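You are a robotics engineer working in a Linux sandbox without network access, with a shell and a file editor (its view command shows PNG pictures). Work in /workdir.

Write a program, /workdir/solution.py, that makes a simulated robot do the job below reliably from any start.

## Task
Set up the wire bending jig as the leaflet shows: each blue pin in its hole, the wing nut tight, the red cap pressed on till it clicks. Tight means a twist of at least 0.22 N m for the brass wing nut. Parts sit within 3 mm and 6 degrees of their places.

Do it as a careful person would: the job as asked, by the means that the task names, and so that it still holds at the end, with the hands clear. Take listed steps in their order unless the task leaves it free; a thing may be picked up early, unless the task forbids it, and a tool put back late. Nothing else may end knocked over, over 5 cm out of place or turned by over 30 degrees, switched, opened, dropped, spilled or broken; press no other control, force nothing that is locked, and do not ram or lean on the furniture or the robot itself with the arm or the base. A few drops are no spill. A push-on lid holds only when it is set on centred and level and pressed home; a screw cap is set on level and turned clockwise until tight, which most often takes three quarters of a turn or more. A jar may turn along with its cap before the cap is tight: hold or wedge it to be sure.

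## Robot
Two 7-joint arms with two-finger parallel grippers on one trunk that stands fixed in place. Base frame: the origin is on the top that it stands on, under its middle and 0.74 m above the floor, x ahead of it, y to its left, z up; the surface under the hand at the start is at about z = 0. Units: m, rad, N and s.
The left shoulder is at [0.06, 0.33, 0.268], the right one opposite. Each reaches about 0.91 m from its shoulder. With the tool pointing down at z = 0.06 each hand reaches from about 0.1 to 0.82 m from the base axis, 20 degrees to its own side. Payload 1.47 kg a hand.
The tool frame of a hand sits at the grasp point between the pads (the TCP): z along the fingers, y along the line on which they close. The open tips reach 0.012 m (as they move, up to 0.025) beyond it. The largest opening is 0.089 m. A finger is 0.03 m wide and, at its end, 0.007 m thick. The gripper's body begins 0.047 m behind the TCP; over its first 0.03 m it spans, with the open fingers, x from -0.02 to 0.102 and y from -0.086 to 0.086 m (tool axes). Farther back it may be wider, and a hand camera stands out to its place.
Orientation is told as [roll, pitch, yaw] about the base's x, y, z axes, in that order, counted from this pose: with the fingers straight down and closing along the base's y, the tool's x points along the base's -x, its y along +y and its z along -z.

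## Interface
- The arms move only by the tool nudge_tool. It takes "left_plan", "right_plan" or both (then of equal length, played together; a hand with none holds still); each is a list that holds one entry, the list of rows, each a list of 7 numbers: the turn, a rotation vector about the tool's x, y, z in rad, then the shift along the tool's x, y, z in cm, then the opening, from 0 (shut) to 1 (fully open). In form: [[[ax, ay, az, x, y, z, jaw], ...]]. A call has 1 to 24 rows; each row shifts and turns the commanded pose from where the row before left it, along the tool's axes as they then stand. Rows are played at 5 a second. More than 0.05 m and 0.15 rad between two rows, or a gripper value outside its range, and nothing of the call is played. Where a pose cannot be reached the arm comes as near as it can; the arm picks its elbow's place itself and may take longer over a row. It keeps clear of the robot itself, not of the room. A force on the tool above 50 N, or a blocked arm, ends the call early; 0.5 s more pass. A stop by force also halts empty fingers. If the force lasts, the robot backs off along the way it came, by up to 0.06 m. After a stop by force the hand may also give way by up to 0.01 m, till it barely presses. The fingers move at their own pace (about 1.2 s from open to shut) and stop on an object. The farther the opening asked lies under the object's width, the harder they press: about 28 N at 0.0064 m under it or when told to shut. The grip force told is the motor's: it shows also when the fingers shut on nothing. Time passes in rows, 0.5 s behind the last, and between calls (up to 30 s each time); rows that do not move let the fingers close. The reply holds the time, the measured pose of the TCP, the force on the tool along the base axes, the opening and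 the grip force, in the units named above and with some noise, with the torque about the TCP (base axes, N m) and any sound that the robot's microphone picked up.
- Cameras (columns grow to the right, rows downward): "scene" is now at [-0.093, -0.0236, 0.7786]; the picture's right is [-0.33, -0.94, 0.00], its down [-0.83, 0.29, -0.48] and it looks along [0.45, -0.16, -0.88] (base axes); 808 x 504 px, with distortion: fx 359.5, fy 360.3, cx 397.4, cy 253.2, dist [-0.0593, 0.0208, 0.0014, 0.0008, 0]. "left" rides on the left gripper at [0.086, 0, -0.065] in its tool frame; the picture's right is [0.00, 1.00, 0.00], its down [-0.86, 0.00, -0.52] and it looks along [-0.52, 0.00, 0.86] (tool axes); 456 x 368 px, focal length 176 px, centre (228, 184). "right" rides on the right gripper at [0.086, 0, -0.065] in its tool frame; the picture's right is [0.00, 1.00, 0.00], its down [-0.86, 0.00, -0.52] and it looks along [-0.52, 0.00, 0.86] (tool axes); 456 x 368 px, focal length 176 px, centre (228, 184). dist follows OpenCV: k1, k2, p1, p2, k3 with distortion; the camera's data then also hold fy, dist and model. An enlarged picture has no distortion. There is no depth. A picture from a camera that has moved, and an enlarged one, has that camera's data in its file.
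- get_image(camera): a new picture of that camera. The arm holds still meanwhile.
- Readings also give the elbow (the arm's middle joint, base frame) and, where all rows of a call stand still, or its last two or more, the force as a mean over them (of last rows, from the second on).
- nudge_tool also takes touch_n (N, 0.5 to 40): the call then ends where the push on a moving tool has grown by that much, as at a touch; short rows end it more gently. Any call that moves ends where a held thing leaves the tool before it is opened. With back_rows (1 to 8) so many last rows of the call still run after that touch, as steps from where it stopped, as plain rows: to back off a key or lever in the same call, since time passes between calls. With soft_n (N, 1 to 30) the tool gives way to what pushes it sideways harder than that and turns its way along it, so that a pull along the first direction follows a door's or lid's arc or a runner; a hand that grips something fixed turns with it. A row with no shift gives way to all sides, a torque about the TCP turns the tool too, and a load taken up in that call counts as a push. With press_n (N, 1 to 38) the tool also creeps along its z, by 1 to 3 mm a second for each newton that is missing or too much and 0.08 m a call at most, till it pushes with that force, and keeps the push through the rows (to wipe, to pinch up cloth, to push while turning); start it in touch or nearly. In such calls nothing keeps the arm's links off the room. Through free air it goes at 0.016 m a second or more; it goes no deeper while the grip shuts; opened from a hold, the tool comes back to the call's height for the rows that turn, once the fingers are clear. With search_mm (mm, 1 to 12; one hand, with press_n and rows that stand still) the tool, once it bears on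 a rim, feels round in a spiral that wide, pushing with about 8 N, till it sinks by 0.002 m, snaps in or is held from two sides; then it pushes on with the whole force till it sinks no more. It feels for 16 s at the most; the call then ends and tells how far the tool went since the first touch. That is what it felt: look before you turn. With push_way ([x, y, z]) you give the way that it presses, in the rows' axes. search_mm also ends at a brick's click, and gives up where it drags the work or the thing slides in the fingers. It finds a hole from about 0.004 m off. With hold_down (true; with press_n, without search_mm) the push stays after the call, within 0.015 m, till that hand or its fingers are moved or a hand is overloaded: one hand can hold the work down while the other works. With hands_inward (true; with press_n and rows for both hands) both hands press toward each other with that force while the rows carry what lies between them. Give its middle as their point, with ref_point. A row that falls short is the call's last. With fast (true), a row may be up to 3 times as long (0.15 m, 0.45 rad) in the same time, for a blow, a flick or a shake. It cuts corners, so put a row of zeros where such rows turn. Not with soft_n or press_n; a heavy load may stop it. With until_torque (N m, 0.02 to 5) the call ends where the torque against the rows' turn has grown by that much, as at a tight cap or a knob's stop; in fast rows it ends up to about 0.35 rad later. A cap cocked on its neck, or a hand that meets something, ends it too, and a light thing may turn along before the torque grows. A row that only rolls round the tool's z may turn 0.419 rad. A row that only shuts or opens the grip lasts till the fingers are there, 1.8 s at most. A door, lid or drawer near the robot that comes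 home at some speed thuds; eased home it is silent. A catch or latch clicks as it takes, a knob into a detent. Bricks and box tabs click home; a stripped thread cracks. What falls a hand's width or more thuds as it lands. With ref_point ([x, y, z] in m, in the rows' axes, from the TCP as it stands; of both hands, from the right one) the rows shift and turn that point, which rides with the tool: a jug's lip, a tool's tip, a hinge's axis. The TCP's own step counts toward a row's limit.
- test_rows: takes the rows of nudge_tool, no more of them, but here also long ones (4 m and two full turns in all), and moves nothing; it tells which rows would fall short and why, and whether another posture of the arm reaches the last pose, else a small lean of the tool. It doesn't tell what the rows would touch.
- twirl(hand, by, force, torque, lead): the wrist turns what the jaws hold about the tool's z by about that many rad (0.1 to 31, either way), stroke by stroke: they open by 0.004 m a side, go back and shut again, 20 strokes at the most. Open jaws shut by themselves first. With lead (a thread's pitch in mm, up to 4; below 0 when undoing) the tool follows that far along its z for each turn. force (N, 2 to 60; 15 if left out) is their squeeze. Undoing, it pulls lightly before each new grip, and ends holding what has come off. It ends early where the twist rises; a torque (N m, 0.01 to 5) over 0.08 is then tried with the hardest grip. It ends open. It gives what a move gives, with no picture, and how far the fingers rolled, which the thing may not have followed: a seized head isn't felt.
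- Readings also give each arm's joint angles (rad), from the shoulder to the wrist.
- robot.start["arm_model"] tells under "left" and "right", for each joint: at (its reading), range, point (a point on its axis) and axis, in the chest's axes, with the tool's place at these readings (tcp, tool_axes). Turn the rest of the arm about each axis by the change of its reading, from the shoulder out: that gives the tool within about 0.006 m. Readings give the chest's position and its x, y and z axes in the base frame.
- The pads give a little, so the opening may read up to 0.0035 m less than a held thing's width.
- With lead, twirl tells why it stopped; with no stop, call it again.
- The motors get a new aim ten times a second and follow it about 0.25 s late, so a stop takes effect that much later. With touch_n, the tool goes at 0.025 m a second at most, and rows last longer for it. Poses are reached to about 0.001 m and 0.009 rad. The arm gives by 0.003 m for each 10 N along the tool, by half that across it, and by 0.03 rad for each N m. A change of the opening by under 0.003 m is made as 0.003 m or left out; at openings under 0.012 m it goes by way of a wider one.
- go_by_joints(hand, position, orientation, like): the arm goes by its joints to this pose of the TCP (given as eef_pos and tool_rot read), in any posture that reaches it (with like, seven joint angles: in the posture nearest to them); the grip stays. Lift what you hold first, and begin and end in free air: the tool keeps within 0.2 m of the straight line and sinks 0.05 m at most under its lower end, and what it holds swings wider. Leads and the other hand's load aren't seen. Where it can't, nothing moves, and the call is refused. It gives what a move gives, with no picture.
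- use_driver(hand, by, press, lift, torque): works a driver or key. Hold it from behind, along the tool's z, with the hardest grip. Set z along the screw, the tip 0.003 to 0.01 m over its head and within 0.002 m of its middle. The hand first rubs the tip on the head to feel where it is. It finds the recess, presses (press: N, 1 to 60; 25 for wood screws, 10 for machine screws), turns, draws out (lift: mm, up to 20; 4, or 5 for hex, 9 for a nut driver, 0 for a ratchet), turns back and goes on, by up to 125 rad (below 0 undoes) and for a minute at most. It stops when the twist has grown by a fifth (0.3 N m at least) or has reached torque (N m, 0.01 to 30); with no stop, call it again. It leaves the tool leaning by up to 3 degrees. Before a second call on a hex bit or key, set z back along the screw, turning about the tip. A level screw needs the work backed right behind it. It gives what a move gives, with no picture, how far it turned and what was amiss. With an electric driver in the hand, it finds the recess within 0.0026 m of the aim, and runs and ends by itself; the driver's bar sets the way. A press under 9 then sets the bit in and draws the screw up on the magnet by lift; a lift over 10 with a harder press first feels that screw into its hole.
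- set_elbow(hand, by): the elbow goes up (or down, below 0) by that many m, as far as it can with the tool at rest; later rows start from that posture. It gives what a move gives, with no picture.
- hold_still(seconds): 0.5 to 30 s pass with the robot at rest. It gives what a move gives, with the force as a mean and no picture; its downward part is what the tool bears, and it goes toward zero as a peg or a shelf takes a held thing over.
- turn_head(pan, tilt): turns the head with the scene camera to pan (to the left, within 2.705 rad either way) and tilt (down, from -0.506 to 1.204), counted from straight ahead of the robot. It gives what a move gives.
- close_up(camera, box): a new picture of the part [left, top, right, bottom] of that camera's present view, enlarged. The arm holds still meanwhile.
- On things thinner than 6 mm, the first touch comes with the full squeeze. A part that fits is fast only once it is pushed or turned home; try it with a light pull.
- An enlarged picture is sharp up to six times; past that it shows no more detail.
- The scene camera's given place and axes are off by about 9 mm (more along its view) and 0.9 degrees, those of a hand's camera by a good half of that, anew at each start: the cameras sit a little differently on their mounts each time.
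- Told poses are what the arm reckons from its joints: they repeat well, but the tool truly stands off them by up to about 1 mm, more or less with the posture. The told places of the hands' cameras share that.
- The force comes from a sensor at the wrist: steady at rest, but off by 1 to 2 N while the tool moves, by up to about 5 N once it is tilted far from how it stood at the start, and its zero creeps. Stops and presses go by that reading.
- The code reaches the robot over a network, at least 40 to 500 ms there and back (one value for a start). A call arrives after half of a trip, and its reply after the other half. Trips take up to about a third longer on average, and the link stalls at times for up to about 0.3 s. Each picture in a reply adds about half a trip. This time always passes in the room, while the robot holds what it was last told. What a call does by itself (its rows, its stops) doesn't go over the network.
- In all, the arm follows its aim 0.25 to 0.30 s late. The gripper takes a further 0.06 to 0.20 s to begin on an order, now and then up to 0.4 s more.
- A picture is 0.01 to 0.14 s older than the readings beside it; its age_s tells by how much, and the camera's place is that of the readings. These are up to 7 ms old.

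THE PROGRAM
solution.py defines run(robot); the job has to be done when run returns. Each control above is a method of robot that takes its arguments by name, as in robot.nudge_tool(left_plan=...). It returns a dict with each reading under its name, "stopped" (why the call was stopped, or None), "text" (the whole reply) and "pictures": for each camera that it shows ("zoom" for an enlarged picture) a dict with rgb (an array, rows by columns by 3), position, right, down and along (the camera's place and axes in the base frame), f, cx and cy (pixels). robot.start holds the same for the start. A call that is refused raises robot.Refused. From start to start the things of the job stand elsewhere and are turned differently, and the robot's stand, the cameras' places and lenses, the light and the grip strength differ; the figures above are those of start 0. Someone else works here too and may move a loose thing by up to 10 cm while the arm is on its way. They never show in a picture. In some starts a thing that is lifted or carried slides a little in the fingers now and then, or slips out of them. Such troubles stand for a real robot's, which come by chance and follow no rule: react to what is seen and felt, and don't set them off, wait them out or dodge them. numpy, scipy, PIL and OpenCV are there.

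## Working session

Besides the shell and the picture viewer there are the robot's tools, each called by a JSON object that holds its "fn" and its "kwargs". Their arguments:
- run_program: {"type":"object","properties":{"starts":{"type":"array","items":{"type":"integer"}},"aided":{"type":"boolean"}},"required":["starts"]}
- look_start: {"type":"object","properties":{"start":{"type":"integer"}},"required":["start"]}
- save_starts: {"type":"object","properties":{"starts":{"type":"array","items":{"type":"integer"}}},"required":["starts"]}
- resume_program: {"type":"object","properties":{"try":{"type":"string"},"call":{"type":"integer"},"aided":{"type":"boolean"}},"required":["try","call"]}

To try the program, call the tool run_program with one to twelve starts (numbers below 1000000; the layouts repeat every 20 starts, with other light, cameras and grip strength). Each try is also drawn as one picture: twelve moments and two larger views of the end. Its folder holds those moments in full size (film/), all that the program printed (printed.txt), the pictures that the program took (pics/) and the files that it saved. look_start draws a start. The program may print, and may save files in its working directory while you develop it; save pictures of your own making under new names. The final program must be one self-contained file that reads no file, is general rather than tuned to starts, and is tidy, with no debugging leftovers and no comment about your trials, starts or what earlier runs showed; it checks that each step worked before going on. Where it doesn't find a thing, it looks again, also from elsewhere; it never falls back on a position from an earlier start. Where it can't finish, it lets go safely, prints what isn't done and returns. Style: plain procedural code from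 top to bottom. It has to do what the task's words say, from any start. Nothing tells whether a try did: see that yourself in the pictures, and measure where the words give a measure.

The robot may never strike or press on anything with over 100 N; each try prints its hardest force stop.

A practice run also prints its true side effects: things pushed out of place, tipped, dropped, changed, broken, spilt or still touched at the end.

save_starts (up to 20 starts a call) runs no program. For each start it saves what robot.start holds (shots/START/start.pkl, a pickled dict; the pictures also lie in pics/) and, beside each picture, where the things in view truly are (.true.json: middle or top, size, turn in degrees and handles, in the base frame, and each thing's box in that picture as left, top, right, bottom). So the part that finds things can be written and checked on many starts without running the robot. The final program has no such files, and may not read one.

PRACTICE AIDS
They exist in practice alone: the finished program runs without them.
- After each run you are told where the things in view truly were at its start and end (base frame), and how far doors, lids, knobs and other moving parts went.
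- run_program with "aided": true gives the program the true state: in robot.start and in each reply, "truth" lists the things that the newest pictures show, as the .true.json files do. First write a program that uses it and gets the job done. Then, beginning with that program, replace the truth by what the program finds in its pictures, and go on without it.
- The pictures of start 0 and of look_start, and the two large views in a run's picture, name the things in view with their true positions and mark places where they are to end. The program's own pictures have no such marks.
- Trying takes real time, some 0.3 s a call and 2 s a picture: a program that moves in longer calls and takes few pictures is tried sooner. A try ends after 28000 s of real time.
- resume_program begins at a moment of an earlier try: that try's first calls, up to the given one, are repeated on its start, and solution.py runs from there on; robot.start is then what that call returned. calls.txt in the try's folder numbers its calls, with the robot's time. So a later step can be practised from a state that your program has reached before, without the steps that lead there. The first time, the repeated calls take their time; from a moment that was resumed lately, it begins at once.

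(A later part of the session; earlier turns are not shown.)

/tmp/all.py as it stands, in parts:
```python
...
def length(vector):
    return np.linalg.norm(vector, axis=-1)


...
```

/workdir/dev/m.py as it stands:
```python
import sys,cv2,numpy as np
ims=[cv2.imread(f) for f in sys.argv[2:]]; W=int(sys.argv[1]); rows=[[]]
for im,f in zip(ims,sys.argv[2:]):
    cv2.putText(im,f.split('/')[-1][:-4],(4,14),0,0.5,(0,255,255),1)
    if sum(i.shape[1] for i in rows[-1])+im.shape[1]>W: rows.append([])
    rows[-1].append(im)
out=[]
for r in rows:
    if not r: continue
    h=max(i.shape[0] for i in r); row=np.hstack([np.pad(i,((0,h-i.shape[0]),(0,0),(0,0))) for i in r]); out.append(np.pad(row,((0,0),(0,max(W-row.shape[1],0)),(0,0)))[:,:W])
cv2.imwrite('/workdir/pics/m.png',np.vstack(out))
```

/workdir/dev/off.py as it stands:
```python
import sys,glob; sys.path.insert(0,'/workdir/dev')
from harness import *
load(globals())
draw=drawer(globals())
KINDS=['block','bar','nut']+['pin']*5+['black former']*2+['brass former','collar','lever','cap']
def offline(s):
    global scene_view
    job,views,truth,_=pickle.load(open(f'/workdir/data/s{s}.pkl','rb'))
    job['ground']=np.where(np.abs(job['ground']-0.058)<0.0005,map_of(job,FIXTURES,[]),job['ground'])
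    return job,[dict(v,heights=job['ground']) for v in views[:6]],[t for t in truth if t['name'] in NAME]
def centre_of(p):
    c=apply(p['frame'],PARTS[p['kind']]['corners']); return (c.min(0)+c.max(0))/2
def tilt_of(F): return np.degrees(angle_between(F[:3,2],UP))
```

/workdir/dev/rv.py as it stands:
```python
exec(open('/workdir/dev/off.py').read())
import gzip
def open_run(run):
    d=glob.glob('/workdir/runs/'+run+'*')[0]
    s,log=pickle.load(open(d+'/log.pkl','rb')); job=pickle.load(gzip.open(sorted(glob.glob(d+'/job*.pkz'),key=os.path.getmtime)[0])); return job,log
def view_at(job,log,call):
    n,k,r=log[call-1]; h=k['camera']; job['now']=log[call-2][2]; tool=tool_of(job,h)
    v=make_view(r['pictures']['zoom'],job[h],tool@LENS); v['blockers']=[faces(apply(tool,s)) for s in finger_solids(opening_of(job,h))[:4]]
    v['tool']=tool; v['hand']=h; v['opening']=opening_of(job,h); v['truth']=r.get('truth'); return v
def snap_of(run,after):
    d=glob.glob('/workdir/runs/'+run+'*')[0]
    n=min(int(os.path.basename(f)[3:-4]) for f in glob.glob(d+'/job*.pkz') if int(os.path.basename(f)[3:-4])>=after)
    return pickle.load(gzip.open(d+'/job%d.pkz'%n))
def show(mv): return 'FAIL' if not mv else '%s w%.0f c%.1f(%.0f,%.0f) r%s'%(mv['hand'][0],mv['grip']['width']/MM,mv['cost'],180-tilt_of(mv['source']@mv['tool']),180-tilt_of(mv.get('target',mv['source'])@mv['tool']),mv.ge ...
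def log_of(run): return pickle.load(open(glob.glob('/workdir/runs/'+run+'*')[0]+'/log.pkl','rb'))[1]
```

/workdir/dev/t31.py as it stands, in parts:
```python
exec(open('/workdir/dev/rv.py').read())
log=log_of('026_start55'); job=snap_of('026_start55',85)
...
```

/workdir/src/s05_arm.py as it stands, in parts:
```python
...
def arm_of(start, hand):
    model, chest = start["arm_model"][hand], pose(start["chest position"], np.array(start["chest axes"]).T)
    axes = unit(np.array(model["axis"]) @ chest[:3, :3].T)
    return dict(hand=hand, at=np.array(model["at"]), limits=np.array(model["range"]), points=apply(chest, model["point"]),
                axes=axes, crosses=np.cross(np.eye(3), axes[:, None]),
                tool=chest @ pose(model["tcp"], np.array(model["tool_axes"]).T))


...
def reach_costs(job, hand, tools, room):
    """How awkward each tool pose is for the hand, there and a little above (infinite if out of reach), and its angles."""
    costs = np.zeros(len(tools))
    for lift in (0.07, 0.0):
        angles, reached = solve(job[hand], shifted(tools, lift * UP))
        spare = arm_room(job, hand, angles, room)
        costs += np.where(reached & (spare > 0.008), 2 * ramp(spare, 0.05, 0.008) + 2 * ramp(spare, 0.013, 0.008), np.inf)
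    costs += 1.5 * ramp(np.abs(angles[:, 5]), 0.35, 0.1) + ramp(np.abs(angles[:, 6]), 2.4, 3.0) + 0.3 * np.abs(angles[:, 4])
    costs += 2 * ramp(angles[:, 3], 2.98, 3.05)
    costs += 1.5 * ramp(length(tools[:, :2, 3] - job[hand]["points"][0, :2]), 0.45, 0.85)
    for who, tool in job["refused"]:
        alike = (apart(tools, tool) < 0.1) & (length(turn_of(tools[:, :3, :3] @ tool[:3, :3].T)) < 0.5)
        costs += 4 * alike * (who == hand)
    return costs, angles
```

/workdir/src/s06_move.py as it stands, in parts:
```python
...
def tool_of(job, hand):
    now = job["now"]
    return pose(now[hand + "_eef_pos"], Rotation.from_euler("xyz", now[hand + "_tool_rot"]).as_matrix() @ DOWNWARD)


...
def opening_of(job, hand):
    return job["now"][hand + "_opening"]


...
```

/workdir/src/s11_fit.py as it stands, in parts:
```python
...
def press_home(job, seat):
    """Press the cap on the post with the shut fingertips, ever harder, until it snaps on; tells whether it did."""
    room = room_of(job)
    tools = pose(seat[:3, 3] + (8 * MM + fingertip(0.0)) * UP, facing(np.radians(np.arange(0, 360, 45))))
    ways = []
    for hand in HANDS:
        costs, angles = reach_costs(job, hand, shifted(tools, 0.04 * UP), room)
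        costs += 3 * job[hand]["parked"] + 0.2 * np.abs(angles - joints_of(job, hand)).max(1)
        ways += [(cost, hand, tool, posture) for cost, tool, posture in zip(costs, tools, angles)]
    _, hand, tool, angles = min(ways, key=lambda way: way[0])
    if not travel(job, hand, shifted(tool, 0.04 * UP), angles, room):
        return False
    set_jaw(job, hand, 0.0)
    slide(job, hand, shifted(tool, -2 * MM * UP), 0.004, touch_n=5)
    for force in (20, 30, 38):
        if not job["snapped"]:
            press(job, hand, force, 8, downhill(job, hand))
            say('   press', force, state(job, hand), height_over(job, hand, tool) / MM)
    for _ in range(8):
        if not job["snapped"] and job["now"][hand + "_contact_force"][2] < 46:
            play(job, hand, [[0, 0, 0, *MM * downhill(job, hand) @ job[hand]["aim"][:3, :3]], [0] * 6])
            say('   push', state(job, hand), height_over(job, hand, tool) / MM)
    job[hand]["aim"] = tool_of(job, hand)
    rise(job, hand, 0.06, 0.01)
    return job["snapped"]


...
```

```bash
cd /workdir; cat > dev/cl.py <<'E'
exec(open('/workdir/dev/rv.py').read())
log=log_of(sys.argv[1])
for rg in sys.argv[2:]:
    a,b=map(int,rg.split('-'))
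    for i in range(a-1,b):
        n,k,r=log[i]; h=k.get('hand') or next((x.split('_')[0] for x in k if 'plan' in x),None)
        if isinstance(r,str): print(i+1,n,'REFUSED',r[:40]); continue
        if not h: continue
        want=(np.array(k['position'])-r[h+'_eef_pos'])/MM if 'position' in k else np.array(k[h+'_plan'][0])[:,3:6].sum(0)*10
        extra=[l[l.find('row'):][:110] for l in r['text'].split('\n') if 'out of reach' in l]
        print(('%d %s %s %s %s at %s F%s o%.0f %s %s'%(i+1,n[:5],h[0],'d%.0f'%length(want),{a[:5]:b for a,b in k.items() if a in('touch_n','press_n')} or '',(np.array(r[h+'_eef_pos'])/MM).round().astype(int),np.round(r[h+'_contact_force']).astype(int),r[h+'_opening']/MM,(r['stopped'] or '')[:70],extra or '')).replace('  ',' ').replace('  ',' '))
    print()
E
python dev/cl.py 026_start54 531-534 566-571 593-598 623-631 655-660; python dev/cl.py 026_start59 318-324 368-370; grep "^#540 " runs/026_start54/out.txt; cd runs/026_start54;  python ../../dev/m.py 1368 d540_locate* d5[67]*pick* ; ls d5[4-9]*
```

```text
531 nudge l d51 at [-10 854 224] F[ 0 0 -1] o89 
532 go_by r d2 at [ 468 -684 352] F[0 0 0] o89 
533 go_by r d2 at [ 595 -161 304] F[0 0 0] o89 
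534 go_by r d3 at [221 212 150] F[0 0 0] o89 

566 go_by l d1 at [154 382 96] F[ 0 -2 0] o89 
569 nudge l d0 at [154 382 96] F[ 2 -2 2] o41 
570 nudge l d11 at [154 382 96] F[ 2 -2 2] o41 ["row 1 (row 1: the arm would meet the robot's body; short by 0.011 m and 0.0 rad)"]
571 nudge l d50 at [153 382 146] F[ 0 -2 0] o40 

593 go_by l d1 at [156 382 91] F[ 0 -2 0] o88 
596 nudge l d0 at [157 382 91] F[ 0 -2 1] o40 
597 nudge l d10 at [157 382 91] F[ 0 -2 0] o40 ["row 1 (row 1: the arm would meet the robot's body; short by 0.01 m and 0.0 rad)"]
598 nudge l d50 at [157 382 141] F[-1 -2 0] o40 

623 nudge l d10 at [155 380 86] F[ 2 -1 1] o42 
624 nudge l d45 {'touch': 6} at [154 379 41] F[-1 -1 0] o42 
625 nudge l d0 at [154 379 41] F[-1 -1 1] o30 
626 nudge l d55 {'touch': 15} at [154 379 42] F[-1 -1 -1] o30 ["row 1 (row 1: the arm would meet the robot's body; short by 0.008 m and 0.0 rad)"]
627 nudge l d1 {'touch': 5} at [154 379 42] F[-1 -1 0] o30 
628 nudge l d0 at [154 379 42] F[ 0 -1 0] o42 
629 nudge l d50 at [154 379 42] F[-1 -1 0] o42 ["row 1 (row 1: the arm would meet the robot's body; short by 0.01 m and 0.0 rad)"]
630 nudge l d34 at [154 379 42] F[ 0 -1 0] o42 ["row 1 (row 1: the arm would meet the robot's body; short by 0.017 m and 0.0 rad)"]
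631 nudge l d34 at [154 379 42] F[ 0 -1 0] o42 ["row 1 (row 1: the arm would meet the robot's body; short by 0.017 m and 0.0 rad)"]

655 nudge l d0 at [162 382 99] F[ 0 -1 0] o38 
656 nudge l d10 at [162 382 89] F[ 0 -1 0] o38 
657 nudge l d45 {'touch': 6} at [162 382 45] F[ 0 -1 0] o38 
658 nudge l d0 at [162 382 45] F[ 0 -1 0] o0 
659 nudge l d0 at [162 382 45] F[ 0 -1 0] o38 
660 nudge l d50 at [162 382 95] F[-1 -1 0] o38 

319 nudge l d0 at [ 364 -220 98] F[1 0 0] o26 
320 nudge l d10 at [ 364 -220 89] F[0 0 0] o26 
321 nudge l d45 {'touch': 6} at [ 365 -220 44] F[0 0 0] o26 
322 nudge l d0 at [ 365 -220 44] F[0 0 0] o0 
323 nudge l d0 at [ 365 -220 44] F[0 0 0] o27 
324 nudge l d50 at [ 364 -221 93] F[0 0 0] o27 

368 go_by r d1 at [ 447 -547 174] F[0 0 0] o88 
369 go_by r d2 at [ -11 -855 224] F[0 0 0] o88 
370 go_by l d4 at [591 512 351] F[ 0 -2 0] o27 

#540  likeness locate black former 0.28 
#540 inspect ('black former', np.False_) 9s
d540_locate_black_former.jpg
d564_locate_black_former.jpg
d568_pick_black_former.jpg
d586_locate_black_former.jpg
d595_pick_black_former.jpg
```

View /workdir/pics/m.png

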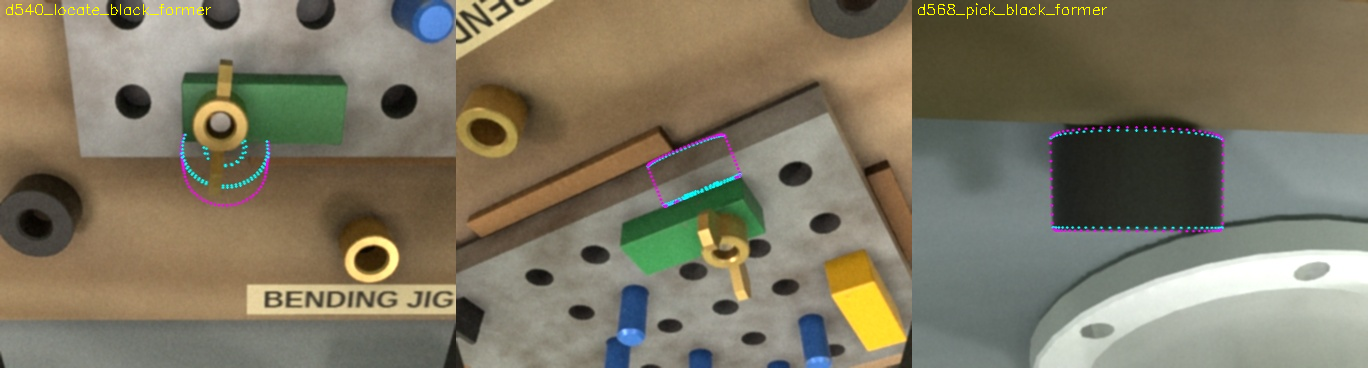

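```bash
cd /workdir && ls && wc -l src/* && cat dev/sol_dev.py
```

```text
data
dev
pics
runs
shots
solution.py
src
start0
truth20.txt
   155 src/s01_geom.py
   147 src/s02_jig.py
   225 src/s03_pic.py
   150 src/s04_search.py
   179 src/s05_arm.py
   164 src/s06_move.py
   161 src/s07_look.py
   180 src/s08_survey.py
   248 src/s09_plan.py
   139 src/s10_handle.py
   178 src/s11_fit.py
   122 src/s12_run.py
  2048 total
import sys,traceback; sys.path.insert(0,'/workdir/dev')
from harness import *
load(globals())
exec(open('/workdir/dev/trace.py').read())
_run=run
def run(robot):
    robot=Proxy(robot)
    try:
        _run(robot); verdict(JOB[0])
    except Exception:
        say('CRASH',traceback.format_exc()[-900:])
    finally:
        robot.save()
```

```bash
cd /workdir && cat src/s01_geom.py src/s02_jig.py
```

```text
"""Set up the wire bending jig as its leaflet shows, with either hand, one part at a time."""

from functools import lru_cache

import cv2
import numpy as np
from scipy.optimize import least_squares
from scipy.spatial import ConvexHull, cKDTree
from scipy.spatial.transform import Rotation

MM = 0.001
UP = np.array([0.0, 0.0, 1.0])
HANDS = ("left", "right")


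# ---------------------------------------------------------------- poses (4 x 4, singly or in stacks)

def turn(vector):
    return Rotation.from_rotvec(vector).as_matrix()


def turn_of(matrix):
    return Rotation.from_matrix(matrix).as_rotvec()


def about(axis, angle):
    return turn(np.multiply.outer(angle, np.eye(3)["xyz".index(axis)]))


def pose(place=(0, 0, 0), axes=np.eye(3)):
    frame = np.zeros(np.broadcast_shapes(np.shape(place)[:-1], np.shape(axes)[:-2]) + (4, 4))
    frame[..., :3, :3], frame[..., :3, 3], frame[..., 3, 3] = axes, place, 1
    return frame


def inverse(frame):
    return pose(-frame[:3, :3].T @ frame[:3, 3], frame[:3, :3].T)


def apply(frame, points):
    turned = np.asarray(points) @ np.swapaxes(frame[..., :3, :3], -1, -2)
    return turned + (frame[:3, 3] if frame.ndim == 2 else frame[:, None, :3, 3])


def shifted(frame, by):
    return pose(frame[..., :3, 3] + by, frame[..., :3, :3])


def length(vector):
    return np.linalg.norm(vector, axis=-1)


def unit(vector):
    return vector / np.maximum(length(vector), 1e-12)[..., None]


def apart(a, b):
    return length(a[..., :3, 3] - b[..., :3, 3])


def angle_between(a, b):
    return np.arccos(np.clip((unit(a) * unit(b)).sum(-1), -1, 1))


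def ramp(values, low, high):
    return np.clip((values - low) / (high - low), 0, 1)


def grid(*ticks):
    return np.stack(np.meshgrid(*ticks, indexing="ij"), -1).reshape(-1, len(ticks)).astype(float)


def sphere_points(count):
    index = np.arange(count) + 0.5
    z, around = 1 - 2 * index / count, np.pi * (1 + 5 ** 0.5) * index
    return np.c_[np.sqrt(1 - z * z) * np.cos(around), np.sqrt(1 - z * z) * np.sin(around), z]


# ---------------------------------------------------------------- convex solids (sizes given in mm)

def box(xs, ys, zs, bevel=0.0):
    corners = [grid(*[(a, b) if i == full else (a + bevel, b - bevel) for i, (a, b) in enumerate((xs, ys, zs))])
               for full in range(3)]
    return np.unique(np.vstack(corners), axis=0) * MM


def circle(radius, z, x=0.0, y=0.0, count=32):
    around = np.arange(count) * 2 * np.pi / count
    return np.c_[x + radius * np.cos(around), y + radius * np.sin(around), np.full(count, z)] * MM


def rod(radius, low, high, bevel=0.0, x=0.0, y=0.0):
    levels = [(radius - bevel, low), (radius, low + bevel), (radius, high - bevel), (radius - bevel, high)]
    return np.vstack([circle(r, z, x, y) for r, z in levels])


def faces(corners):
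    return np.unique(ConvexHull(corners).equations.round(7), axis=0)


def skin(corners, spacing):
    """Points over the edges and face diagonals of a solid, about spacing (m) apart."""
    ends = np.unique(np.sort(ConvexHull(corners).simplices[:, [0, 1, 1, 2, 2, 0]].reshape(-1, 2)), axis=0)
    points = np.vstack([corners] + [np.linspace(a, b, int(length(b - a) / spacing) + 2) for a, b in corners[ends]])
    return points[np.unique(np.round(points * 2 / spacing), axis=0, return_index=True)[1]]


def ray_spans(planes, points, directions):
    """Where each ray enters and leaves a solid, shrunk a trifle."""
    depth = points @ planes[:, :3].T + planes[:, 3] + 0.05 * MM
    rate = directions @ planes[:, :3].T
    reach = -depth / np.where(np.abs(rate) < 1e-9, 1e-9, rate)
    return np.where(rate <= -1e-9, reach, -9).max(1), np.where(rate > -1e-9, reach, 9).min(1)


def shape(solids, bores=(), plain=(), spacing=1.5):
    """Edge samples of a union of solids. A bore's rim is (radius, z, x, y, facing, solid);
    the solids listed in plain lack the part's paint."""
    rows = []
    for number, corners in enumerate(solids):
        hull = ConvexHull(corners)
        for face, others in enumerate(hull.neighbors):
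            for opposite, other in enumerate(others):
                n1, n2 = hull.equations[face, :3], hull.equations[other, :3]
                if other < face or n1 @ n2 > 0.9999:
                    continue
                a, b = corners[np.delete(hull.simplices[face], opposite)]
                count = max(1, round(length(b - a) / (spacing * MM)))
                rows += [[*(a + (b - a) * (k + 0.5) / count), *unit(b - a), *n1, *n2,
                          n1 @ n2 < 0.8, number, length(b - a) / count] for k in range(count)]
    for radius, z, x, y, facing, number in bores:
        for point in circle(radius, z, x, y, 20):
            along = unit(np.cross(UP, point - np.array([x, y, z]) * MM))
            rows.append([*point, *along, *(UP * facing), *(UP * facing), True, number, radius * MM * np.pi / 10])
    rows = np.array(rows, float)
    owner = rows[:, 13].astype(int)
    return dict(solids=solids, planes=[faces(corners) for corners in solids], plain=plain,
                at=rows[:, 0:3], along=rows[:, 3:6], n1=rows[:, 6:9], n2=rows[:, 9:12], sharp=rows[:, 12] > 0,
                owner=owner, length=rows[:, 14], painted=~np.isin(owner, plain),
                skin=np.vstack([skin(corners, 6 * MM) for corners in solids]), corners=np.vstack(solids),
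                radius=length(np.vstack(solids)).max())


def visible_edges(model, eye):
    """The edge samples seen from eye, and which of them border on the background."""
    toward = unit(eye - model["at"])
    front1, front2 = (model["n1"] * toward).sum(1) > 0, (model["n2"] * toward).sum(1) > 0
    index = np.flatnonzero((front1 != front2) | (front1 & model["sharp"]))
    seen, outline = np.ones(len(index), bool), (front1 != front2)[index]
    for number, planes in enumerate(model["planes"] if len(model["planes"]) > 1 else []):
        enter, leave = ray_spans(planes, model["at"][index], toward[index])
        hit = (enter < leave) & (model["owner"][index] != number)
        seen &= ~(hit & (leave > 0))
        outline &= ~hit
    return index[seen], outline[seen]


# ---------------------------------------------------------------- the jig, from the middle of the plate's top

def hole(row, column):
    """A place of the plate's grid as the leaflet shows it from above: rows from the back, columns from the left."""
    return np.array([60 - 30 * row, 90 - 30 * column, 0]) * MM


HOLE_RADIUS = 6.35 * MM
HOLES = np.array([hole(row, column) for row in range(5) for column in range(5) if (row, column) != (4, 1)])
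BLANKS = np.array([hole(row + 0.5, column + 0.5) for row in range(4) for column in range(4)]
                  + [hole(row, 5) for row in range(5)])
STUD = hole(4, 1)
POST = np.array([50, -80, 0]) * MM
PLATE_TOP, BOARD_TOP = 36 * MM, 14 * MM
CRADLE = [box((-67, -53), (-92, -68), (0, 10)), box((-67, -53), (-92, -87), (0, 17)), box((-67, -53), (-73, -68), (0, 17))]
FIXTURES = [
    box((-80, 80), (-110, 110), (-22, 0)),                      # plate
    box((-170, 130), (-430, 430), (-36, -22)),                  # board
    rod(6, 0, 31, 1.2, 50, -80), rod(4, 0, 21, 0.5, -60, 60),   # post and stud
    *CRADLE,
    box((-96, -80), (-50, 50), (-22, -14)), box((80, 96), (-50, 50), (-22, -14)),
    box((-50, 50), (-122, 122), (-22, -14)),                    # cleats
    box((48, 82), (168, 402), (-22, -8)), box((-132, -98), (238, 302), (-22, -8)),
    box((-132, -98), (-247, -183), (-22, -8)),                  # racks
    box((40, 90), (-231, -221), (-22, -14)), box((40, 90), (-320, -310), (-22, -14)),   # rests of the lever
    box((360, 560), (-1100, 1100), (-36, 1500)),                # wall behind the bench
]
LABEL = box((-167, -147), (-51, 51), (-23, -22))
LEAFLET = shape([box((0, 4), (-210, 210), (0, 302))], spacing=5)


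# ---------------------------------------------------------------- the parts

def ring(radius, height):
    rims = [(r, side * z, 0, 0, side, 0) for side in (1, -1) for r, z in ((7.2, height / 2), (6.35, height / 2 - 0.85))]
    return shape([rod(radius, -height / 2, height / 2, 0.5)], rims)


def wing(side):
    outline = [(5.3, -5.1), (17.2, 0), (20.1, 5.4), (20, 11.8), (16.2, 14.9), (12, 14), (9.9, 10), (6.3, 3.5)]
    return np.array([(side * x, y, z) for x, z in outline for y in (-1.8, 1.8)]) * MM


def grip(axis, width, patch, spare=10, cost=0.0, whole=False):
    """A way to hold a part: the line the pads close on, its width there, the points that they can bear on (or must,
    if whole) and how much wider they open beforehand (mm)."""
    return dict(axis=unit(np.array(axis, float)), width=width * MM, opening=(width + spare) * MM, patch=patch * MM, cost=cost, whole=whole)


def ticks(half, middle=0.0):
    return middle + np.linspace(-half, half, int(half) + 1)


def across(radius, half, middle=0.0):
    return grip((0, 1, 0), 2 * radius, grid([0], [0], ticks(half, middle)))


def by_faces(radius, height):
    return grip((0, 0, 1), height, circle(radius, 0, count=24) / MM, cost=1.0)


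UPRIGHT, ON_SIDE, ON_FLANK = np.eye(3), about("y", np.pi / 2), about("x", np.pi / 2)
# On a flat top the nut rolls onto a wing; with its hub in the lever's cradle it stays level.
CRADLED = pose(np.array([-56.5, -80, 19.7]) * MM, about("z", -np.pi / 2) @ ON_FLANK)
# Each part's attitudes for resting are listed best first; its twins are the turns that leave its outline much the same.
PARTS = {
    "block": dict(shape([box((-8.9, 8.9), (-23.8, 23.8), (-8.9, 8.9))] + [rod(6, -21, -8.9, 1.2, 0, y) for y in (-15, 15)],
                        plain=(1, 2)),
                  paint="yellow", symmetry="half", rests=(UPRIGHT, ON_SIDE), twins=pose(axes=about("y", np.pi / 2 * np.arange(1, 4))),
                  grips=[grip((1, 0, 0), 18, grid([0], ticks(12), ticks(8)), spare=12),
                         grip((0, 1, 0), 48, grid(ticks(8), [0], ticks(8)), spare=14, cost=0.5)]),
    "lever": dict(shape([rod(14, -6, 6, 0.5, 143.5), box((18.5, 131.5), (-6, 6), (-5, 5.5)),
                         box((-21.5, 21.5), (-8.75, 8.75), (-6, 6), 2)],
                        [(7.2, 6 * side, 143.5, 0, side, 0) for side in (1, -1)], plain=(0, 1), spacing=2.5),
                  paint="red", symmetry="flat", rests=(UPRIGHT,),
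                  grips=[grip((0, 1, 0), 12, grid(ticks(12, 85), [0], ticks(5)), spare=14)]),
    "pin": dict(shape([rod(6, -20, 20, 1.5)]), paint="blue", symmetry="ends", rests=(UPRIGHT, ON_SIDE), grips=[across(6, 18.5)]),
    "black former": dict(ring(15, 16), paint="black", symmetry="ends", rests=(UPRIGHT, ON_SIDE), grips=[across(15, 7.5), by_faces(11, 16)]),
    "brass former": dict(ring(11, 16), paint="yellow", symmetry="ends", rests=(UPRIGHT, ON_SIDE), grips=[across(11, 7.5), by_faces(9, 16)]),
    "collar": dict(ring(13, 10), paint="white", symmetry="ends", rests=(UPRIGHT, ON_SIDE), grips=[across(13, 4.5), by_faces(10, 10)]),
    "cap": dict(shape([np.vstack([circle(10.6, -8), circle(11, -7.6), circle(11, 4.8), circle(8.1, 6.8), circle(4.5, 8)])],
                      [(6.9, -8, 0, 0, -1, 0), (6.1, -7.2, 0, 0, -1, 0)]),
                paint="red", symmetry="round", rests=(UPRIGHT, ON_SIDE), twins=pose(-2 * MM * UP, about("x", [np.pi])),
                grips=[across(11, 6, -1.5), by_faces(3, 16)]),
    "bar": dict(shape([box((-25.9, 25.9), (-9.9, 9.9), (-6.4, 6.4)), rod(6, -16.4, -6.4, 1.2, 16, 0)],
                      [(4.5, side * 6.4, -14, 0, side, 0) for side in (1, -1)], plain=(1,)),
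                paint="green", symmetry="none", rests=(about("y", -0.26), ON_FLANK), twins=pose(axes=turn(np.pi * np.eye(3))),
                grips=[grip((0, 1, 0), 20, grid(ticks(12), [0], ticks(6)), spare=12),
                       grip((1, 0, 0), 52, grid([0], ticks(9), ticks(6)), spare=14, cost=0.5)]),
    "nut": dict(shape([rod(8.4, -6, 6, 0.5), wing(1), wing(-1)], [(5, side * 6, 0, 0, side, 0) for side in (1, -1)]),
                paint="yellow", symmetry="half", rests=(UPRIGHT, CRADLED),
                grips=[grip((0, 1, 0), 17, grid([0], [0], ticks(5.5))),
                       grip((1, 0, 0), 40, grid([0], [-1.5, 1.5], ticks(3, 8.6)), spare=16),
                       grip((0, 0, 1), 21, grid(ticks(13), [0], [4.4]), spare=12, whole=True)]),
}

# The leaflet's steps in their order: a name, the kind of part and its pose on the plate.
PIN_HOLES = [(0, 2), (1, 1), (1, 3), (2, 4), (3, 3)]
STEPS = [("yellow stop block", "block", pose(hole(1.5, 0) + 9 * MM * UP, about("z", np.pi / 2))),
         ("green clamp bar", "bar", pose(STUD + np.array([0, -14, 6.4]) * MM, about("z", -np.pi / 2))),
         ("wing nut", "nut", pose(STUD + 18.8 * MM * UP)),
         *[(f"pin in row {row + 1}, column {column + 1}", "pin", pose(hole(row, column) + 4 * MM * UP)) for row, column in PIN_HOLES],
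         ("far black former", "black former", pose(hole(1, 3) + 8 * MM * UP)),
         ("brass former", "brass former", pose(hole(2, 4) + 8 * MM * UP)),
         ("near black former", "black former", pose(hole(3, 3) + 8 * MM * UP)),
         ("white collar", "collar", pose(POST + 5 * MM * UP)),
         ("lever", "lever", pose(POST + np.array([-143.5, 0, 16]) * MM)),
         ("red cap", "cap", pose(POST + 30 * MM * UP))]


# ---------------------------------------------------------------- the gripper, in the tool's frame

WIDEST = 89 * MM
LENS = pose(np.array([86, 0, -64.5]) * MM, about("y", -0.5445) @ about("z", np.pi / 2))
BODY = [np.vstack([box((-20, 20), (-53, 53), (-100, -47)), box((-38, 38), (-38, 38), (-150, -110))]),
        box((-57, -20), (-30, 30), (-138, -95)), box((66, 102), (-16, 16), (-85, -47)),
        np.vstack([box((66, 90), (-14, 14), (-85, -75)), box((30, 45), (-14, 14), (-150, -125))]),
        circle(46, -150, count=10).tolist() + circle(46, -200, count=10).tolist()]


def fingertip(opening):
    """How far the tips reach beyond the TCP."""
    return np.sqrt((55 * MM) ** 2 - (opening / 2 - 9 * MM) ** 2) - 30 * MM


def finger_solids(opening):
    """The two pads, then the links behind them."""
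    inner, tip = opening / MM / 2, fingertip(opening) / MM
    bone = [(inner, tip - 46), (inner, tip - 12), (inner + 7, tip - 6), (inner + 16, tip - 16), (inner + 18, tip - 38), (inner + 33, tip - 58)]
    knuckle = [(inner + 5, tip - 46), (inner + 33, tip - 58), (51 + 0.8 * inner, -50 - 0.56 * inner), (35, -95), (10, -75)]
    solids = [box((-15, 15), (inner, inner + 7), (tip - 40, tip))]
    solids += [np.array([(x, y, z) for y, z in outline for x in (-half, half)]) * MM for outline, half in ((bone, 9), (knuckle, 14))]
    return [solid * [1, side, 1] for solid in solids for side in (1, -1)]


@lru_cache(None)
def gripper_points(*openings):
    """Points over the gripper at these openings, and the room (m) that each needs under it."""
    pads, links = [], [skin(np.array(solid), 14 * MM) for solid in BODY]
    for opening in openings:
        solids = finger_solids(opening)
        pads += [skin(solid, 7 * MM) for solid in solids[:2]]
        links += [skin(solid, 12 * MM) for solid in solids[2:]]
    pads, links = np.vstack(pads), np.vstack(links)
    return np.vstack([pads, links]), np.r_[np.full(len(pads), 1.3 * MM), np.full(len(links), 3 * MM)]
```

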